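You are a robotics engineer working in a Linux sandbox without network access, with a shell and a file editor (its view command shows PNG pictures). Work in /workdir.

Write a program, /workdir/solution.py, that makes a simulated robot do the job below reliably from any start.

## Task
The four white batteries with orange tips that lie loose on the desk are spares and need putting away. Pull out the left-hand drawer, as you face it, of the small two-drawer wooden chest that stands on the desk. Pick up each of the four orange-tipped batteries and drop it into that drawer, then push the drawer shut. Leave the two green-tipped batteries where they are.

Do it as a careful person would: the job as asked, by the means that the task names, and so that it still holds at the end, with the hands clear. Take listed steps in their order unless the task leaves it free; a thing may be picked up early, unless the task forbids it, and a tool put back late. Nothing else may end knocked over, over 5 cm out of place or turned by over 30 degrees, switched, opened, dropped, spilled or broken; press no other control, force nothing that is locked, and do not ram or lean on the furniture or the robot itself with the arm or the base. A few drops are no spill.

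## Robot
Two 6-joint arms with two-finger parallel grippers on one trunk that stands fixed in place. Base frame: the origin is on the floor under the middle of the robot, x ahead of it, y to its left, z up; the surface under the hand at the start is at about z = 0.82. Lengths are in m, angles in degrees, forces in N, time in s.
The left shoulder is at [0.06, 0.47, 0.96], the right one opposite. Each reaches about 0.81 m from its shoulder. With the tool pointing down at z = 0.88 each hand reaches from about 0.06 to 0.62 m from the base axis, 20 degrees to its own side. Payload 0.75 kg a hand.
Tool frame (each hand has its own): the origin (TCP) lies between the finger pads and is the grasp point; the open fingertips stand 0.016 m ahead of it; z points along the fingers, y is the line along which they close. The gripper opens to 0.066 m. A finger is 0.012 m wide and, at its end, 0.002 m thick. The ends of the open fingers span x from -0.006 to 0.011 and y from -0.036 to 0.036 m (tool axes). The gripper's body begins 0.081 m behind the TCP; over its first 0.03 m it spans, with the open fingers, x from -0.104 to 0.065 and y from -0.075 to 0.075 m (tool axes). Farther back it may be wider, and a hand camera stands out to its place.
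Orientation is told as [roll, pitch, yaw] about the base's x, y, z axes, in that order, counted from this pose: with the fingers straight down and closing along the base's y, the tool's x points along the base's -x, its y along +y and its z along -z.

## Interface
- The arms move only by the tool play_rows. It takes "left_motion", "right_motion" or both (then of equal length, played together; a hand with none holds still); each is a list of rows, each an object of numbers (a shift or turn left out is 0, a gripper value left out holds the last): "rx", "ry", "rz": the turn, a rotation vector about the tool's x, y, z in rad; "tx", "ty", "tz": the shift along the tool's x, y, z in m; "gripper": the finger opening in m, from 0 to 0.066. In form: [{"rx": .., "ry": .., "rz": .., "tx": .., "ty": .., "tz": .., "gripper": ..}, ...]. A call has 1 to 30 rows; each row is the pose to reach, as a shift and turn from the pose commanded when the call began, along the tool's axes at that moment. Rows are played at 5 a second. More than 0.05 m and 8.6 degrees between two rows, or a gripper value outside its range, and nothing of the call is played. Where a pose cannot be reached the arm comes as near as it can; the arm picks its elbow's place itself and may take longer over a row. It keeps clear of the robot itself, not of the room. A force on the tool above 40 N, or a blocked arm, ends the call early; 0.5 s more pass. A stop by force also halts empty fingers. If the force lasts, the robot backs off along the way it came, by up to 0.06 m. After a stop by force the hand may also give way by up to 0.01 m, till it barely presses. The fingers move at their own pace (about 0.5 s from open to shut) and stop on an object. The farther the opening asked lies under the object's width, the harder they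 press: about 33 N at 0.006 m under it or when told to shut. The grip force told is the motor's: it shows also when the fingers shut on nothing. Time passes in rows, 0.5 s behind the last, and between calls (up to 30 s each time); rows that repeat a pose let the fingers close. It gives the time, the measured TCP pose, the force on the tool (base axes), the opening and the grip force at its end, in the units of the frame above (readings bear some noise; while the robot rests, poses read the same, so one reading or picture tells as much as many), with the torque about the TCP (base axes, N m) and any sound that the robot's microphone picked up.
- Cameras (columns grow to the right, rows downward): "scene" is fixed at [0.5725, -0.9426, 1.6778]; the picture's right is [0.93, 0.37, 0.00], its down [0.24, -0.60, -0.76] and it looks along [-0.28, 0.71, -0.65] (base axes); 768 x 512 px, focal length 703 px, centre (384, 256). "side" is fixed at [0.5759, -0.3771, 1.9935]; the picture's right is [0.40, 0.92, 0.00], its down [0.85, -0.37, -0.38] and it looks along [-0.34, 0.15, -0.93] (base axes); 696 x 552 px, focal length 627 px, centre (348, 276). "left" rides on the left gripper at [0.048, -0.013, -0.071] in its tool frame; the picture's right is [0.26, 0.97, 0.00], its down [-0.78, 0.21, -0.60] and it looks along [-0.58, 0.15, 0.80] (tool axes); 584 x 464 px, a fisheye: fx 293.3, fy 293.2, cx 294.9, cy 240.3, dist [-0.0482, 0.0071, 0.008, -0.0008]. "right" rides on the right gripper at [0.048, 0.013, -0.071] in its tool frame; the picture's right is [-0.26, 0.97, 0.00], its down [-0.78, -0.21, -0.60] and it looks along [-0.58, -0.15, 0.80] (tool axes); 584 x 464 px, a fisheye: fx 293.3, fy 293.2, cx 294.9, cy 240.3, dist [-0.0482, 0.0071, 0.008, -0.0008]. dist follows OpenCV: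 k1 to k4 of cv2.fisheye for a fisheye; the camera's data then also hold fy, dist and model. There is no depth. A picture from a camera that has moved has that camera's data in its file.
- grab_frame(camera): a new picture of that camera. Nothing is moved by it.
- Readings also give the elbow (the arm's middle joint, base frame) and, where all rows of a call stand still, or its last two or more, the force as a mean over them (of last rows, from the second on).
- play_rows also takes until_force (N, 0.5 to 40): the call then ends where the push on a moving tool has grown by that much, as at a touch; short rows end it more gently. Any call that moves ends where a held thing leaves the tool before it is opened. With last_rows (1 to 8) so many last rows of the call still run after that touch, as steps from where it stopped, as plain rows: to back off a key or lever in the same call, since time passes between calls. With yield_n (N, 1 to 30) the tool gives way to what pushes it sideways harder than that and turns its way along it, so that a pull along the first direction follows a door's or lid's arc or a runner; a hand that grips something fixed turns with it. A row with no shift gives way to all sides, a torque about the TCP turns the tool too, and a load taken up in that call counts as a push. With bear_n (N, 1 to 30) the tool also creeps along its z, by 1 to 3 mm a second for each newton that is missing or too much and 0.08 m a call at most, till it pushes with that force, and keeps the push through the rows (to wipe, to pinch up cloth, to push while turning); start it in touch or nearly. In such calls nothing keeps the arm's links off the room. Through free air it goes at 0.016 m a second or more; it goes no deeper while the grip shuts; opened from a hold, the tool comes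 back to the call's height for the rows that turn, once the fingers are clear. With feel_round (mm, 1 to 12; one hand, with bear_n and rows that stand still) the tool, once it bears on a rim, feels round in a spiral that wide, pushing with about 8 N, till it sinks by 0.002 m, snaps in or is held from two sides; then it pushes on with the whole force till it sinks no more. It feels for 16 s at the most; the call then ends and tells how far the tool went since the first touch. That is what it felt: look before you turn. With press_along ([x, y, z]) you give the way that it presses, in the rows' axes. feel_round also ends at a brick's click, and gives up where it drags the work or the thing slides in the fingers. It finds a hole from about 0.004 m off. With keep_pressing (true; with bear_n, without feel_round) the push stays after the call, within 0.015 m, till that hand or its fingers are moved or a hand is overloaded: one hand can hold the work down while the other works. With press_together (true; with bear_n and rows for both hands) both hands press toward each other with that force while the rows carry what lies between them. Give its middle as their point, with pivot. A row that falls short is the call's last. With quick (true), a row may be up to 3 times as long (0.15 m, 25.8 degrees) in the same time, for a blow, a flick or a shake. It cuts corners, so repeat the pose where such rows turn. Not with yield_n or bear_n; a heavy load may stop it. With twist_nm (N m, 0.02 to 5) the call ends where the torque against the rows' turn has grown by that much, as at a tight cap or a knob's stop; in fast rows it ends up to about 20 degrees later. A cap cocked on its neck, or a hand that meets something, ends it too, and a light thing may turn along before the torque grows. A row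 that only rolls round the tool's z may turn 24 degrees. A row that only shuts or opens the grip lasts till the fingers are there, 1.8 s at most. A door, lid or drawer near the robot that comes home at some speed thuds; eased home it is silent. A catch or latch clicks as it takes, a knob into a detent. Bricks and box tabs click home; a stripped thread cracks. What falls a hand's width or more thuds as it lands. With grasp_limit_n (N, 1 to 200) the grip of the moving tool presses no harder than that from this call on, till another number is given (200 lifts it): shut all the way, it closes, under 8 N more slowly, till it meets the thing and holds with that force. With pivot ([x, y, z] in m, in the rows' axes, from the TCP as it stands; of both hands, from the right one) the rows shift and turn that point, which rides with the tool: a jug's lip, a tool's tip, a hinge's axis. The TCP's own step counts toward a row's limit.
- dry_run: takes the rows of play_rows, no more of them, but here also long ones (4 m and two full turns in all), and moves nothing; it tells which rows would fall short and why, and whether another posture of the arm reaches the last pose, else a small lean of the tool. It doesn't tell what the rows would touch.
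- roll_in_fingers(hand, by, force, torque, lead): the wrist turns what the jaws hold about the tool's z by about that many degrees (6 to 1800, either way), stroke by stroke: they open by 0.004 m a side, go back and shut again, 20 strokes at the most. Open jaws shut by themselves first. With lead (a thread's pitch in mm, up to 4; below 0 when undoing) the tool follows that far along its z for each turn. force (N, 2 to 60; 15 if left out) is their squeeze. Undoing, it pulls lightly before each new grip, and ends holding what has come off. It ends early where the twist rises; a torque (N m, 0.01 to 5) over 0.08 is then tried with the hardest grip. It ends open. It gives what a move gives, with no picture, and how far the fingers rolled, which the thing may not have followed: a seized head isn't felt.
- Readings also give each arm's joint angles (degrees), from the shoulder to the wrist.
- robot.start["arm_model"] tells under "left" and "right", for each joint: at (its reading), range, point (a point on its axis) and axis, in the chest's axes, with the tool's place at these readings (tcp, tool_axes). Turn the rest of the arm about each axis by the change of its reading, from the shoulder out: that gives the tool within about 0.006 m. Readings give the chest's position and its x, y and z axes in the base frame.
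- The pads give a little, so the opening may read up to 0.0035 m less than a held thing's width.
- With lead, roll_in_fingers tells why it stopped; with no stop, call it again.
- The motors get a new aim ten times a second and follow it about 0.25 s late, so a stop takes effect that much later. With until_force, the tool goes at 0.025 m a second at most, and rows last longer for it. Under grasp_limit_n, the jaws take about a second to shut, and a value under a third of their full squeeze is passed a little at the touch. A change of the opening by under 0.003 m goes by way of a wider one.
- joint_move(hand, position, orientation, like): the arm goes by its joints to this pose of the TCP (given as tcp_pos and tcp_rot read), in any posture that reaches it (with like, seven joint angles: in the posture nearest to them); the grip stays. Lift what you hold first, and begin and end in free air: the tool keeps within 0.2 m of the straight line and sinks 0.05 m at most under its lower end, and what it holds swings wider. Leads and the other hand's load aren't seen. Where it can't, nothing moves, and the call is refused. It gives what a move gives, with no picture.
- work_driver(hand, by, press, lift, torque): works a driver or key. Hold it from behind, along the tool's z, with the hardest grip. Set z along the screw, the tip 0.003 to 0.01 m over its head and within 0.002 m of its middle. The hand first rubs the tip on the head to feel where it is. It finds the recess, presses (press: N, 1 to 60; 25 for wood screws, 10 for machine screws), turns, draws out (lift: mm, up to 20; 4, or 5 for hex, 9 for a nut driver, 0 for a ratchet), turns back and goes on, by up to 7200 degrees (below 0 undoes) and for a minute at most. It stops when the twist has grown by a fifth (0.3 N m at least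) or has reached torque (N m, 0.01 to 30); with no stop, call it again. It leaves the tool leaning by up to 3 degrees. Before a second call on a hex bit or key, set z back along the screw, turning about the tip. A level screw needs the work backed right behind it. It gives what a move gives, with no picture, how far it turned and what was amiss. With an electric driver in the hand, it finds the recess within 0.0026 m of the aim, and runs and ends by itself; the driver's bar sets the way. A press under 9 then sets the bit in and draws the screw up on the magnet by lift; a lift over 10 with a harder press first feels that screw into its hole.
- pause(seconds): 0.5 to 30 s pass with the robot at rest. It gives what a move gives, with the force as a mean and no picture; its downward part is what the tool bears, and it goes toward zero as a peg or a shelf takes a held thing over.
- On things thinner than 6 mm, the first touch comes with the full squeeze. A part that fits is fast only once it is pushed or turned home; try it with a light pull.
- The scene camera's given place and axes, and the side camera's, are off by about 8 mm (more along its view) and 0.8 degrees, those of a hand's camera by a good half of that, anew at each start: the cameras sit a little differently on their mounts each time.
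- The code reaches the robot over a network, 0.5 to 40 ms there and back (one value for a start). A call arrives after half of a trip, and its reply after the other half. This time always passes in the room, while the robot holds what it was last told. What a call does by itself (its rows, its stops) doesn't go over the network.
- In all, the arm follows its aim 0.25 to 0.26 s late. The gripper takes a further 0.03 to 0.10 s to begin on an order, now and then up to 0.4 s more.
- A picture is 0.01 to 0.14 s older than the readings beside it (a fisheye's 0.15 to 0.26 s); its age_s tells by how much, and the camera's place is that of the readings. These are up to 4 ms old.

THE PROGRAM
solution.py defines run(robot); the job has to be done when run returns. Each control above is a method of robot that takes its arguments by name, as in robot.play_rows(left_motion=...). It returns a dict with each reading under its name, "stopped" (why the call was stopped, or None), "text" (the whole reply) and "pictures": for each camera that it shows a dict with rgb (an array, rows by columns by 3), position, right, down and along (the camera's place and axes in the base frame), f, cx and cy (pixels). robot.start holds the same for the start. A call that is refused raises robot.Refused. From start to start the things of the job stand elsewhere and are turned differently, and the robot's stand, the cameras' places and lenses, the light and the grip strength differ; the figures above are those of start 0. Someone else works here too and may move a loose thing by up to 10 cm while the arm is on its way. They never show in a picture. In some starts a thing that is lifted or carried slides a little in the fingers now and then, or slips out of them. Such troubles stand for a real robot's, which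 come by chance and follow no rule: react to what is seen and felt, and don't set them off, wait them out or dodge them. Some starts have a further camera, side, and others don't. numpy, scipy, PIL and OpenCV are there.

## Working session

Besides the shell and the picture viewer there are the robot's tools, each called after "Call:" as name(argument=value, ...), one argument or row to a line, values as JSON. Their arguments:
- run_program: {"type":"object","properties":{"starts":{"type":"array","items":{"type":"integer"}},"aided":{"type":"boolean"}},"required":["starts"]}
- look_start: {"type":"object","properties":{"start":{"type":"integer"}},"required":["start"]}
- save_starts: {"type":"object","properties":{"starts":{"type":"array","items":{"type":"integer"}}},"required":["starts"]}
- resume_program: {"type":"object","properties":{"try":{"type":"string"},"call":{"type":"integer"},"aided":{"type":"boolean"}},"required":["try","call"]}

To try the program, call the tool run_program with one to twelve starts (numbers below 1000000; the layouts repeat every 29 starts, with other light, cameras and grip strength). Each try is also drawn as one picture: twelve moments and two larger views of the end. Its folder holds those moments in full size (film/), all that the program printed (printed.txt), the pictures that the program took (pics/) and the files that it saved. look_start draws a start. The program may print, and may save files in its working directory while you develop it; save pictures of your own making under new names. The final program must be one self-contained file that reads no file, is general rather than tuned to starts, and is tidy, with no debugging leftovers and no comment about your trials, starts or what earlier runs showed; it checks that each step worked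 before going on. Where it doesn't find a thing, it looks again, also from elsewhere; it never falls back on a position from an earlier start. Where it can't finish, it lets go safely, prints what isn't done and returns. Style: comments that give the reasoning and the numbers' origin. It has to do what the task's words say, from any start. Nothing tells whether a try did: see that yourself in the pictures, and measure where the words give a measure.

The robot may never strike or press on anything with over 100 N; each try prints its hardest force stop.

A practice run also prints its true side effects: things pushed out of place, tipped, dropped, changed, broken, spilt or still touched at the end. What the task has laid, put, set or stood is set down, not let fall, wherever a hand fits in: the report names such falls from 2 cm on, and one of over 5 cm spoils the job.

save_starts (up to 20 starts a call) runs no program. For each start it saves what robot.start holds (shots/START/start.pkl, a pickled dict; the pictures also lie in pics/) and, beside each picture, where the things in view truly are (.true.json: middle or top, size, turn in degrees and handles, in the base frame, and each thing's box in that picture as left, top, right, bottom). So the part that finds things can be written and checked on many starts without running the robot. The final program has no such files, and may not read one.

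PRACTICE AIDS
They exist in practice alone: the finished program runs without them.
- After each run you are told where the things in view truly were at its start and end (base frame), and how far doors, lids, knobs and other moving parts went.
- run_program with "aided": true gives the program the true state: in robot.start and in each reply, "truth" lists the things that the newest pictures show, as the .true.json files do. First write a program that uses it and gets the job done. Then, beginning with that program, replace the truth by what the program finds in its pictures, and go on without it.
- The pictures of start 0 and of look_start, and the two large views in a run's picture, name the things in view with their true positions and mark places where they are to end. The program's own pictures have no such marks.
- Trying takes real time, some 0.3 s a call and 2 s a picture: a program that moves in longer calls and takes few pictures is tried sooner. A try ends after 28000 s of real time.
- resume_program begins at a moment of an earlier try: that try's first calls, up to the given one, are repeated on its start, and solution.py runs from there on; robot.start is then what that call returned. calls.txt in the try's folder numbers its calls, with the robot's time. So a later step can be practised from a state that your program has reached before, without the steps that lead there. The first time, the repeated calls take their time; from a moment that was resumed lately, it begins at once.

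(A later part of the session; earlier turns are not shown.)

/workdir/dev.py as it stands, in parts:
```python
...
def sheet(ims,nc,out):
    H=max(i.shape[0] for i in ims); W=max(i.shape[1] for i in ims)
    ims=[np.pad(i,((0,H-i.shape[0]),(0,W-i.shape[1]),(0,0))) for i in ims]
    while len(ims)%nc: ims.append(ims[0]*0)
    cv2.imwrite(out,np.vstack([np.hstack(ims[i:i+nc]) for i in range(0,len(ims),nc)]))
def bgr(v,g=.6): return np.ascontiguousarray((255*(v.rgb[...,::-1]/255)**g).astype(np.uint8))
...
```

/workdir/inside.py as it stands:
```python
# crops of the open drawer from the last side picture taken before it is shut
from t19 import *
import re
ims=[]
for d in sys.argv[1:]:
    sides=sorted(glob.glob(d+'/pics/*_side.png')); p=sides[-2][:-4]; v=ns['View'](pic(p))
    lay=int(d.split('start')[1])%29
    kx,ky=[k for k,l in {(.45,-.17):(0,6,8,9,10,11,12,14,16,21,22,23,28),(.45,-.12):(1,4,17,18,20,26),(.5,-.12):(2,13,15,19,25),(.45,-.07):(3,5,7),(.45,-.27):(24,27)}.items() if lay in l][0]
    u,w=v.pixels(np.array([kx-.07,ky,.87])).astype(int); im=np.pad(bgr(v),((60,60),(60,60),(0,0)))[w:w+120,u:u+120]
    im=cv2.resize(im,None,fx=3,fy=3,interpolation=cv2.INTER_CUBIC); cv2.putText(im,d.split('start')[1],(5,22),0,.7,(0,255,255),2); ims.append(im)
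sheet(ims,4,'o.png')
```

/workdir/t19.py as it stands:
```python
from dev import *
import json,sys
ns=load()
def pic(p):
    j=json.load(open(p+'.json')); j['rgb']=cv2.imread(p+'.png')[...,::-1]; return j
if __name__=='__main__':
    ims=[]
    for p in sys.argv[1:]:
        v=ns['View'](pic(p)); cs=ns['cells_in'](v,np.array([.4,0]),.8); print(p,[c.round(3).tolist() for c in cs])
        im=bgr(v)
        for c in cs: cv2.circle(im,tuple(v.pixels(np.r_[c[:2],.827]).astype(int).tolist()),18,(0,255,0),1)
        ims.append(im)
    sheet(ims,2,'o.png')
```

Call:
run_program(
  starts=[261251,290273,319292,348346],
)

```text
start 261251: the program ran to its end; ended at 434 s after 232 calls; force stops 0; side effects: none; picture: runs/025_start261251/film.png
truly, at the start (base frame, m): battery drawer middle [0.638, -0.123, 0.887], slid to 0.0 (shut 0.0, open 0.165); orange-tipped rechargeable cell middle [0.379, -0.004, 0.827], turned 75.0 degrees; orange-tipped rechargeable cell middle [0.455, 0.131, 0.827], turned 128.0 degrees; orange-tipped rechargeable cell middle [0.484, 0.041, 0.827], turned 49.0 degrees; orange-tipped rechargeable cell middle [0.363, 0.062, 0.827], turned -174.0 degrees; microfibre cloth middle [0.642, -0.142, 0.984], its own corners [[0.534, -0.04, 0.984], [0.539, -0.245, 0.984], [0.745, -0.24, 0.985], [0.74, -0.036, 0.985]], 100% lying open; instant print middle [0.575, -0.378, 0.981], turned -86.0 degrees; headphone plug middle [0.55, 0.232, 0.826], turned -90.0 degrees
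truly, at the end (base frame, m): battery drawer middle [0.638, -0.123, 0.887], slid to -0.0 (shut 0.0, open 0.165); orange-tipped rechargeable cell middle [0.599, -0.163, 0.863], turned -95.0 degrees; instant print middle [0.575, -0.378, 0.981], turned -86.0 degrees; orange cassette middle [0.545, 0.46, 0.825], turned -85.0 degrees; instant print middle [0.665, -0.38, 0.981], turned -92.0 degrees; green-tipped rechargeable cell middle [0.554, 0.358, 0.827], turned -82.0 degrees; instant print middle [0.668, -0.322, 0.981], turned -88.0 degrees; green-tipped rechargeable cell middle [0.563, 0.318, 0.827], turned -102.0 degrees
truly, parts that move: battery drawer slides from 0 (shut) to 165 (open) mm: 0 at the start, 0 to 165 on the way, -0 at the end; adapter drawer slides from 0 (shut) to 165 (open) mm: 0 at the start, 0 to 0 on the way, 0 at the end; tempo knob turns from 0 (shut) to 270 (open) degrees: 68 at the start, 68 to 68 on the way, 68 at the end

start 290273: the program ran to its end; ended at 316 s after 168 calls; force stops 0; side effects: none; picture: runs/025_start290273/film.png
truly, at the start (base frame, m): battery drawer middle [0.588, -0.173, 0.887], slid to 0.0 (shut 0.0, open 0.165); orange-tipped rechargeable cell middle [0.247, -0.048, 0.827], turned 74.0 degrees; orange-tipped rechargeable cell middle [0.44, 0.262, 0.827], turned -85.0 degrees; orange-tipped rechargeable cell middle [0.424, 0.034, 0.827], turned 59.0 degrees; orange-tipped rechargeable cell middle [0.227, 0.184, 0.827], turned -91.0 degrees; instant print middle [0.525, -0.428, 0.981], turned -86.0 degrees; headphone plug middle [0.5, 0.182, 0.826], turned -90.0 degrees; headphone cord middle [0.546, 0.077, 0.823]; green-tipped rechargeable cell middle [0.513, 0.268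, 0.827], turned -102.0 degrees; microphone head middle [0.686, -0.636, 1.114], turned to 0.0 degrees (shut 0.0, open 45.0); green-tipped rechargeable cell middle [0.504, 0.308, 0.827], turned -82.0 degrees
truly, at the end (base frame, m): battery drawer middle [0.588, -0.173, 0.887], slid to -0.0 (shut 0.0, open 0.165); orange-tipped rechargeable cell middle [0.532, -0.195, 0.863], turned -89.0 degrees; instant print middle [0.525, -0.428, 0.981], turned -86.0 degrees; instant print middle [0.615, -0.43, 0.981], turned -92.0 degrees; orange cassette middle [0.495, 0.41, 0.825], turned -85.0 degrees; yellow lead plug middle [0.518, 0.53, 0.826], turned -90.0 degrees; instant print middle [0.618, -0.372, 0.981], turned -88.0 degrees; red lead plug middle [0.508, 0.61, 0.826], turned -90.0 degrees; green-tipped rechargeable cell middle [0.504, 0.308, 0.827], turned -82.0 degrees; adapter drawer middle [0.588, -0.358, 0.887], slid to 0.0 (shut 0.0, open 0.165); tape record key middle [0.513, 0.729, 0.868], slid to -0.0 (shut 0.0, open 0.002); green-tipped rechargeable cell middle [0.513, 0.268, 0.827], turned -102.0 degrees; microphone head middle [0.686, -0.636, 1.114], turned to 0.0 degrees (shut 0.0, open 45.0); metronome start key middle [0.61, 0.371, 0.847], slid to -0.0 (shut 0.0, open 0.002); tape volume knob middle [0.552, 0.728, 0.871], turned to 135.0 degrees (shut 0.0, open 270.0); microfibre cloth middle [0.592, -0.192, 0.984], its own corners [[0.484, -0.09, 0.984], [0.489, -0.295, 0.984], [0.695, -0.29, 0.985], [0.69, -0.086, 0.985]], 100% lying open
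truly, parts that move: battery drawer slides from 0 (shut) to 165 (open) mm: 0 at the start, 0 to 165 on the way, -0 at the end; microphone head turns from 0 (shut) to 45 (open) degrees: 0 at the start, 0 to 0 on the way, 0 at the end; tape record key slides from 0 (shut) to 2 (open) mm: -0 at the start, -0 to -0 on the way, -0 at the end; metronome start key slides from 0 (shut) to 2 (open) mm: -0 at the start, -0 to -0 on the way, -0 at the end; tempo knob turns from 0 (shut) to 270 (open) degrees: 68 at the start, 68 to 68 on the way, 68 at the end; tape volume knob turns from 0 (shut) to 270 (open) degrees: 135 at the start, 135 to 135 on the way, 135 at the end; adapter drawer slides from 0 (shut) to 165 (open) mm: 0 at the start, 0 to 0 on the way, 0 at the end

start 319292: the program ran to its end; ended at 385 s after 211 calls; force stops 0; side effects: none; picture: runs/025_start319292/film.png
truly, at the start (base frame, m): battery drawer middle [0.638, -0.123, 0.887], slid to 0.0 (shut 0.0, open 0.165); orange-tipped rechargeable cell middle [0.462, 0.191, 0.827], turned -174.0 degrees; orange-tipped rechargeable cell middle [0.424, 0.25, 0.827], turned 109.0 degrees; orange-tipped rechargeable cell middle [0.319, 0.057, 0.827], turned 70.0 degrees; orange-tipped rechargeable cell middle [0.372, 0.169, 0.827], turned -170.0 degrees; instant print middle [0.575, -0.378, 0.981], turned -86.0 degrees; headphone plug middle [0.55, 0.232, 0.826], turned -90.0 degrees
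truly, at the end (base frame, m): battery drawer middle [0.638, -0.123, 0.887], slid to -0.0 (shut 0.0, open 0.165); orange-tipped rechargeable cell middle [0.608, -0.13, 0.863], turned -83.0 degrees; instant print middle [0.575, -0.378, 0.981], turned -86.0 degrees; orange cassette middle [0.545, 0.46, 0.825], turned -85.0 degrees; green-tipped rechargeable cell middle [0.554, 0.358, 0.827], turned -82.0 degrees; instant print middle [0.665, -0.38, 0.981], turned -92.0 degrees; yellow lead plug middle [0.568, 0.58, 0.826], turned -90.0 degrees; green-tipped rechargeable cell middle [0.563, 0.318, 0.827], turned -102.0 degrees; instant print middle [0.668, -0.322, 0.981], turned -88.0 degrees; red lead plug middle [0.558, 0.66, 0.826], turned -90.0 degrees
truly, parts that move: battery drawer slides from 0 (shut) to 165 (open) mm: 0 at the start, 0 to 162.8 on the way, -0 at the end; adapter drawer slides from 0 (shut) to 165 (open) mm: 0 at the start, 0 to 0 on the way, 0 at the end; tempo knob turns from 0 (shut) to 270 (open) degrees: 68 at the start, 68 to 68 on the way, 68 at the end; metronome start key slides from 0 (shut) to 2 (open) mm: -0 at the start, -0 to -0 on the way, -0 at the end

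start 348346: the program ran to its end; ended at 246 s after 138 calls; force stops 0; side effects: none; picture: runs/025_start348346/film.png
truly, at the start (base frame, m): battery drawer middle [0.588, -0.273, 0.887], slid to 0.0 (shut 0.0, open 0.165); orange-tipped rechargeable cell middle [0.209, -0.131, 0.827], turned 173.0 degrees; orange-tipped rechargeable cell middle [0.287, 0.015, 0.827], turned -64.0 degrees; orange-tipped rechargeable cell middle [0.306, -0.09, 0.827], turned 171.0 degrees; orange-tipped rechargeable cell middle [0.254, 0.18, 0.827], turned -163.0 degrees; microfibre cloth middle [0.592, -0.292, 0.984], its own corners [[0.484, -0.19, 0.984], [0.489, -0.395, 0.984], [0.695, -0.39, 0.985], [0.69, -0.186, 0.985]], 100% lying open; instant print middle [0.525, -0.528, 0.981], turned -86.0 degrees; tape record key middle [0.513, 0.629, 0.868], slid to -0.0 (shut 0.0, open 0.002); red lead plug middle [0.508, 0.51, 0.826], turned -90.0 degrees; instant print middle [0.618, -0.472, 0.981], turned -88.0 degrees; yellow lead plug middle [0.518, 0.43, 0.826], turned -90.0 degrees; tape stop key middle [0.513, 0.663, 0.868], slid to -0.0 (shut 0.0, open 0.002); tape volume knob middle [0.552, 0.628, 0.871], turned to 135.0 degrees (shut 0.0, open 270.0); orange cassette middle [0.495, 0.31, 0.825], turned -85.0 degrees; adapter drawer middle [0.588, -0.458, 0.887], slid to 0.0 (shut 0.0, open 0.165); instant print middle [0.615, -0.53, 0.981], turned -92.0 degrees
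truly, at the end (base frame, m): battery drawer middle [0.588, -0.273, 0.887], slid to -0.0 (shut 0.0, open 0.165); orange-tipped rechargeable cell middle [0.542, -0.274, 0.875], turned -90.0 degrees; instant print middle [0.525, -0.528, 0.981], turned -86.0 degrees; instant print middle [0.618, -0.472, 0.981], turned -88.0 degrees; instant print middle [0.615, -0.53, 0.981], turned -92.0 degrees; red lead plug middle [0.508, 0.51, 0.826], turned -90.0 degrees; tape record key middle [0.513, 0.629, 0.868], slid to -0.0 (shut 0.0, open 0.002); yellow lead plug middle [0.518, 0.43, 0.826], turned -90.0 degrees; microfibre cloth middle [0.592, -0.292, 0.984], its own corners [[0.484, -0.19, 0.984], [0.489, -0.395, 0.984], [0.695, -0.39, 0.985], [0.69, -0.186, 0.985]], 100% lying open; tape stop key middle [0.513, 0.663, 0.868], slid to -0.0 (shut 0.0, open 0.002); adapter drawer middle [0.588, -0.458, 0.887], slid to 0.0 (shut 0.0, open 0.165); tape volume knob middle [0.552, 0.628, 0.871], turned to 135.0 degrees (shut 0.0, open 270.0); orange cassette middle [0.495, 0.31, 0.825], turned -85.0 degrees; tape rewind key middle [0.513, 0.697, 0.868], slid to -0.0 (shut 0.0, open 0.002)
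truly, parts that move: battery drawer slides from 0 (shut) to 165 (open) mm: 0 at the start, 0 to 165 on the way, -0 at the end; tape record key slides from 0 (shut) to 2 (open) mm: -0 at the start, -0 to -0 on the way, -0 at the end; tape stop key slides from 0 (shut) to 2 (open) mm: -0 at the start, -0 to -0 on the way, -0 at the end; tape volume knob turns from 0 (shut) to 270 (open) degrees: 135 at the start, 135 to 135 on the way, 135 at the end; adapter drawer slides from 0 (shut) to 165 (open) mm: 0 at the start, 0 to 0 on the way, 0 at the end; tape rewind key slides from 0 (shut) to 2 (open) mm: -0 at the start, -0 to -0 on the way, -0 at the end; tempo knob turns from 0 (shut) to 270 (open) degrees: 68 at the start, 68 to 68 on the way, 68 at the end; tape play key slides from 0 (shut) to 2 (open) mm: -0 at the start, -0 to -0 on the way, -0 at the end
```

Call:
run_program(
  starts=[406034,435071,464088,493141],
)

```text
start 406034: the program ran to its end; ended at 426 s after 221 calls; force stops 0; side effects: none; picture: runs/026_start406034/film.png
truly, at the start (base frame, m): battery drawer middle [0.588, -0.073, 0.887], slid to 0.0 (shut 0.0, open 0.165); orange-tipped rechargeable cell middle [0.339, 0.283, 0.827], turned -85.0 degrees; orange-tipped rechargeable cell middle [0.418, 0.269, 0.827], turned -96.0 degrees; orange-tipped rechargeable cell middle [0.325, 0.042, 0.827], turned -135.0 degrees; orange-tipped rechargeable cell middle [0.312, 0.138, 0.827], turned -10.0 degrees; instant print middle [0.525, -0.328, 0.981], turned -86.0 degrees; instant print middle [0.615, -0.33, 0.981], turned -92.0 degrees; headphone plug middle [0.5, 0.282, 0.826], turned -90.0 degrees; microphone head middle [0.686, -0.535, 1.114], turned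 to 0.0 degrees (shut 0.0, open 45.0); instant print middle [0.618, -0.272, 0.981], turned -88.0 degrees; headphone cord middle [0.546, 0.177, 0.823]; ribbed chrome microphone middle [0.686, -0.536, 1.019], turned -78.0 degrees; green-tipped rechargeable cell middle [0.513, 0.368, 0.827], turned -102.0 degrees; green-tipped rechargeable cell middle [0.504, 0.408, 0.827], turned -82.0 degrees; input load knob middle [0.639, -0.525, 0.876], turned to 190.0 degrees (shut 0.0, open 270.0); adapter drawer middle [0.588, -0.258, 0.887], slid to 0.0 (shut 0.0, open 0.165)
truly, at the end (base frame, m): battery drawer middle [0.588, -0.073, 0.887], slid to -0.0 (shut 0.0, open 0.165); orange-tipped rechargeable cell middle [0.556, -0.084, 0.874], turned -101.0 degrees; instant print middle [0.525, -0.328, 0.981], turned -86.0 degrees; orange cassette middle [0.495, 0.51, 0.825], turned -85.0 degrees; green-tipped rechargeable cell middle [0.504, 0.408, 0.827], turned -82.0 degrees; green-tipped rechargeable cell middle [0.513, 0.368, 0.827], turned -102.0 degrees; instant print middle [0.615, -0.33, 0.981], turned -92.0 degrees; yellow lead plug middle [0.518, 0.63, 0.826], turned -90.0 degrees; headphone plug middle [0.5, 0.282, 0.826], turned -90.0 degrees; microphone head middle [0.686, -0.535, 1.114], turned to 0.0 degrees (shut 0.0, open 45.0); instant print middle [0.618, -0.272, 0.981], turned -88.0 degrees; ribbed chrome microphone middle [0.686, -0.536, 1.019], turned -78.0 degrees; metronome start key middle [0.61, 0.471, 0.847], slid to -0.0 (shut 0.0, open 0.002); tempo knob middle [0.614, 0.434, 0.853], turned to 68.0 degrees (shut 0.0, open 270.0); input load knob middle [0.639, -0.525, 0.876], turned to 190.0 degrees (shut 0.0, open 270.0); adapter drawer middle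 [0.588, -0.258, 0.887], slid to 0.0 (shut 0.0, open 0.165)
truly, parts that move: battery drawer slides from 0 (shut) to 165 (open) mm: 0 at the start, 0 to 161.8 on the way, -0 at the end; microphone head turns from 0 (shut) to 45 (open) degrees: 0 at the start, 0 to 0 on the way, 0 at the end; input load knob turns from 0 (shut) to 270 (open) degrees: 190 at the start, 190 to 190 on the way, 190 at the end; adapter drawer slides from 0 (shut) to 165 (open) mm: 0 at the start, 0 to 0 on the way, 0 at the end; metronome start key slides from 0 (shut) to 2 (open) mm: -0 at the start, -0 to -0 on the way, -0 at the end; tempo knob turns from 0 (shut) to 270 (open) degrees: 68 at the start, 68 to 68 on the way, 68 at the end

start 435071: the program ran to its end; ended at 405 s after 211 calls; force stops 0; side effects: none; picture: runs/026_start435071/film.png
truly, at the start (base frame, m): battery drawer middle [0.638, -0.123, 0.887], slid to 0.0 (shut 0.0, open 0.165); orange-tipped rechargeable cell middle [0.34, 0.137, 0.827], turned -91.0 degrees; orange-tipped rechargeable cell middle [0.364, 0.231, 0.827], turned 157.0 degrees; orange-tipped rechargeable cell middle [0.422, 0.022, 0.827], turned -159.0 degrees; orange-tipped rechargeable cell middle [0.353, 0.057, 0.827], turned 30.0 degrees; headphone plug middle [0.55, 0.232, 0.826], turned -90.0 degrees; instant print middle [0.575, -0.378, 0.981], turned -86.0 degrees
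truly, at the end (base frame, m): battery drawer middle [0.638, -0.123, 0.887], slid to -0.0 (shut 0.0, open 0.165); orange-tipped rechargeable cell middle [0.613, -0.17, 0.863], turned -83.0 degrees; instant print middle [0.575, -0.378, 0.981], turned -86.0 degrees; orange cassette middle [0.545, 0.46, 0.825], turned -85.0 degrees; instant print middle [0.665, -0.38, 0.981], turned -92.0 degrees; green-tipped rechargeable cell middle [0.554, 0.358, 0.827], turned -82.0 degrees; instant print middle [0.668, -0.322, 0.981], turned -88.0 degrees; green-tipped rechargeable cell middle [0.563, 0.318, 0.827], turned -102.0 degrees
truly, parts that move: battery drawer slides from 0 (shut) to 165 (open) mm: 0 at the start, 0 to 160.9 on the way, -0 at the end; adapter drawer slides from 0 (shut) to 165 (open) mm: 0 at the start, 0 to 0 on the way, 0 at the end; tempo knob turns from 0 (shut) to 270 (open) degrees: 68 at the start, 68 to 68 on the way, 68 at the end

start 464088: the program ran to its end; ended at 343 s after 183 calls; force stops 0; side effects: none; picture: runs/026_start464088/film.png
truly, at the start (base frame, m): battery drawer middle [0.588, -0.123, 0.887], slid to 0.0 (shut 0.0, open 0.165); orange-tipped rechargeable cell middle [0.294, 0.165, 0.827], turned -46.0 degrees; orange-tipped rechargeable cell middle [0.384, 0.311, 0.827], turned 11.0 degrees; orange-tipped rechargeable cell middle [0.269, 0.031, 0.827], turned -146.0 degrees; orange-tipped rechargeable cell middle [0.303, 0.315, 0.827], turned 146.0 degrees; instant print middle [0.525, -0.378, 0.981], turned -86.0 degrees; instant print middle [0.615, -0.38, 0.981], turned -92.0 degrees; headphone plug middle [0.5, 0.232, 0.826], turned -90.0 degrees; instant print middle [0.618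, -0.322, 0.981], turned -88.0 degrees; green-tipped rechargeable cell middle [0.513, 0.318, 0.827], turned -102.0 degrees; headphone cord middle [0.546, 0.127, 0.823]; microphone head middle [0.686, -0.585, 1.114], turned to 0.0 degrees (shut 0.0, open 45.0); green-tipped rechargeable cell middle [0.504, 0.358, 0.827], turned -82.0 degrees; ribbed chrome microphone middle [0.686, -0.586, 1.019], turned -78.0 degrees; adapter drawer middle [0.588, -0.308, 0.887], slid to 0.0 (shut 0.0, open 0.165); guitar pick middle [0.578, 0.284, 0.821], turned -60.0 degrees
truly, at the end (base frame, m): battery drawer middle [0.588, -0.123, 0.887], slid to -0.0 (shut 0.0, open 0.165); orange-tipped rechargeable cell middle [0.562, -0.12, 0.87], turned -84.0 degrees; instant print middle [0.525, -0.378, 0.981], turned -86.0 degrees; orange cassette middle [0.495, 0.46, 0.825], turned -85.0 degrees; instant print middle [0.615, -0.38, 0.981], turned -92.0 degrees; green-tipped rechargeable cell middle [0.504, 0.358, 0.827], turned -82.0 degrees; yellow lead plug middle [0.518, 0.58, 0.826], turned -90.0 degrees; instant print middle [0.618, -0.322, 0.981], turned -88.0 degrees; green-tipped rechargeable cell middle [0.513, 0.318, 0.827], turned -102.0 degrees; red lead plug middle [0.508, 0.66, 0.826], turned -90.0 degrees; adapter drawer middle [0.588, -0.308, 0.887], slid to 0.0 (shut 0.0, open 0.165); microphone head middle [0.686, -0.585, 1.114], turned to 0.0 degrees (shut 0.0, open 45.0); metronome start key middle [0.61, 0.421, 0.847], slid to -0.0 (shut 0.0, open 0.002); ribbed chrome microphone middle [0.686, -0.586, 1.019], turned -78.0 degrees; tempo knob middle [0.614, 0.384, 0.853], turned to 68.0 degrees (shut 0.0, open 270.0); headphone plug middle [0.5, 0.232, 0.826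], turned -90.0 degrees
truly, parts that move: battery drawer slides from 0 (shut) to 165 (open) mm: 0 at the start, 0 to 159.5 on the way, -0 at the end; microphone head turns from 0 (shut) to 45 (open) degrees: 0 at the start, 0 to 0 on the way, 0 at the end; adapter drawer slides from 0 (shut) to 165 (open) mm: 0 at the start, 0 to 0 on the way, 0 at the end; metronome start key slides from 0 (shut) to 2 (open) mm: -0 at the start, -0 to -0 on the way, -0 at the end; tempo knob turns from 0 (shut) to 270 (open) degrees: 68 at the start, 68 to 68 on the way, 68 at the end; microphone slide switch slides from 0 (shut) to 8 (open) mm: -0 at the start, -0 to -0 on the way, -0 at the end

start 493141: the program ran to its end; ended at 455 s after 243 calls; force stops 0; side effects: none; picture: runs/026_start493141/film.png
truly, at the start (base frame, m): battery drawer middle [0.638, -0.123, 0.887], slid to 0.0 (shut 0.0, open 0.165); orange-tipped rechargeable cell middle [0.476, 0.008, 0.827], turned 72.0 degrees; orange-tipped rechargeable cell middle [0.35, 0.195, 0.827], turned 12.0 degrees; orange-tipped rechargeable cell middle [0.413, 0.01, 0.827], turned 138.0 degrees; orange-tipped rechargeable cell middle [0.289, 0.334, 0.827], turned -135.0 degrees; headphone plug middle [0.55, 0.232, 0.826], turned -90.0 degrees; headphone cord middle [0.596, 0.127, 0.823]; green-tipped rechargeable cell middle [0.563, 0.318, 0.827], turned -102.0 degrees; instant print middle [0.575, -0.378, 0.981], turned -86.0 degrees; green-tipped rechargeable cell middle [0.554, 0.358, 0.827], turned -82.0 degrees
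truly, at the end (base frame, m): battery drawer middle [0.638, -0.123, 0.887], slid to -0.0 (shut 0.0, open 0.165); orange-tipped rechargeable cell middle [0.594, -0.154, 0.863], turned -94.0 degrees; instant print middle [0.575, -0.378, 0.981], turned -86.0 degrees; orange cassette middle [0.545, 0.46, 0.825], turned -85.0 degrees; instant print middle [0.665, -0.38, 0.981], turned -92.0 degrees; green-tipped rechargeable cell middle [0.554, 0.358, 0.827], turned -82.0 degrees; yellow lead plug middle [0.568, 0.58, 0.826], turned -90.0 degrees; green-tipped rechargeable cell middle [0.563, 0.318, 0.827], turned -102.0 degrees; instant print middle [0.668, -0.322, 0.981], turned -88.0 degrees; red lead plug middle [0.558, 0.66, 0.826], turned -90.0 degrees
truly, parts that move: battery drawer slides from 0 (shut) to 165 (open) mm: 0 at the start, 0 to 165 on the way, -0 at the end; adapter drawer slides from 0 (shut) to 165 (open) mm: 0 at the start, 0 to 0 on the way, 0 at the end; tempo knob turns from 0 (shut) to 270 (open) degrees: 68 at the start, 68 to 68 on the way, 68 at the end; metronome start key slides from 0 (shut) to 2 (open) mm: -0 at the start, -0 to -0 on the way, -0 at the end
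```

```bash
cd /workdir; python3 inside.py runs/024_* runs/025_* runs/026_*; cp o.png inside.png; python3 - <<'EOF'
from dev import *
ims=[]
for d in sorted(glob.glob('runs/02[456]_*')):
    im=cv2.imread(sorted(glob.glob(d+'/pics/*_side.png'))[-1]); im=bgr(type('V',(),{'rgb':im[...,::-1].astype(float)}))
    im=cv2.resize(im,None,fx=.55,fy=.55,interpolation=cv2.INTER_AREA); cv2.putText(im,d.split('start')[1],(5,18),0,.55,(0,255,255),2); ims.append(im)
sheet(ims,4,'ends.png')
EOF
cat runs/02[456]_*/printed.txt | wc -c; md5sum solution.py runs/02[456]_*/solution.py | cut -c1-32 | sort | uniq -c
```

```text
0
     13 6b2f115342e0e68a71618117a3e33275
```

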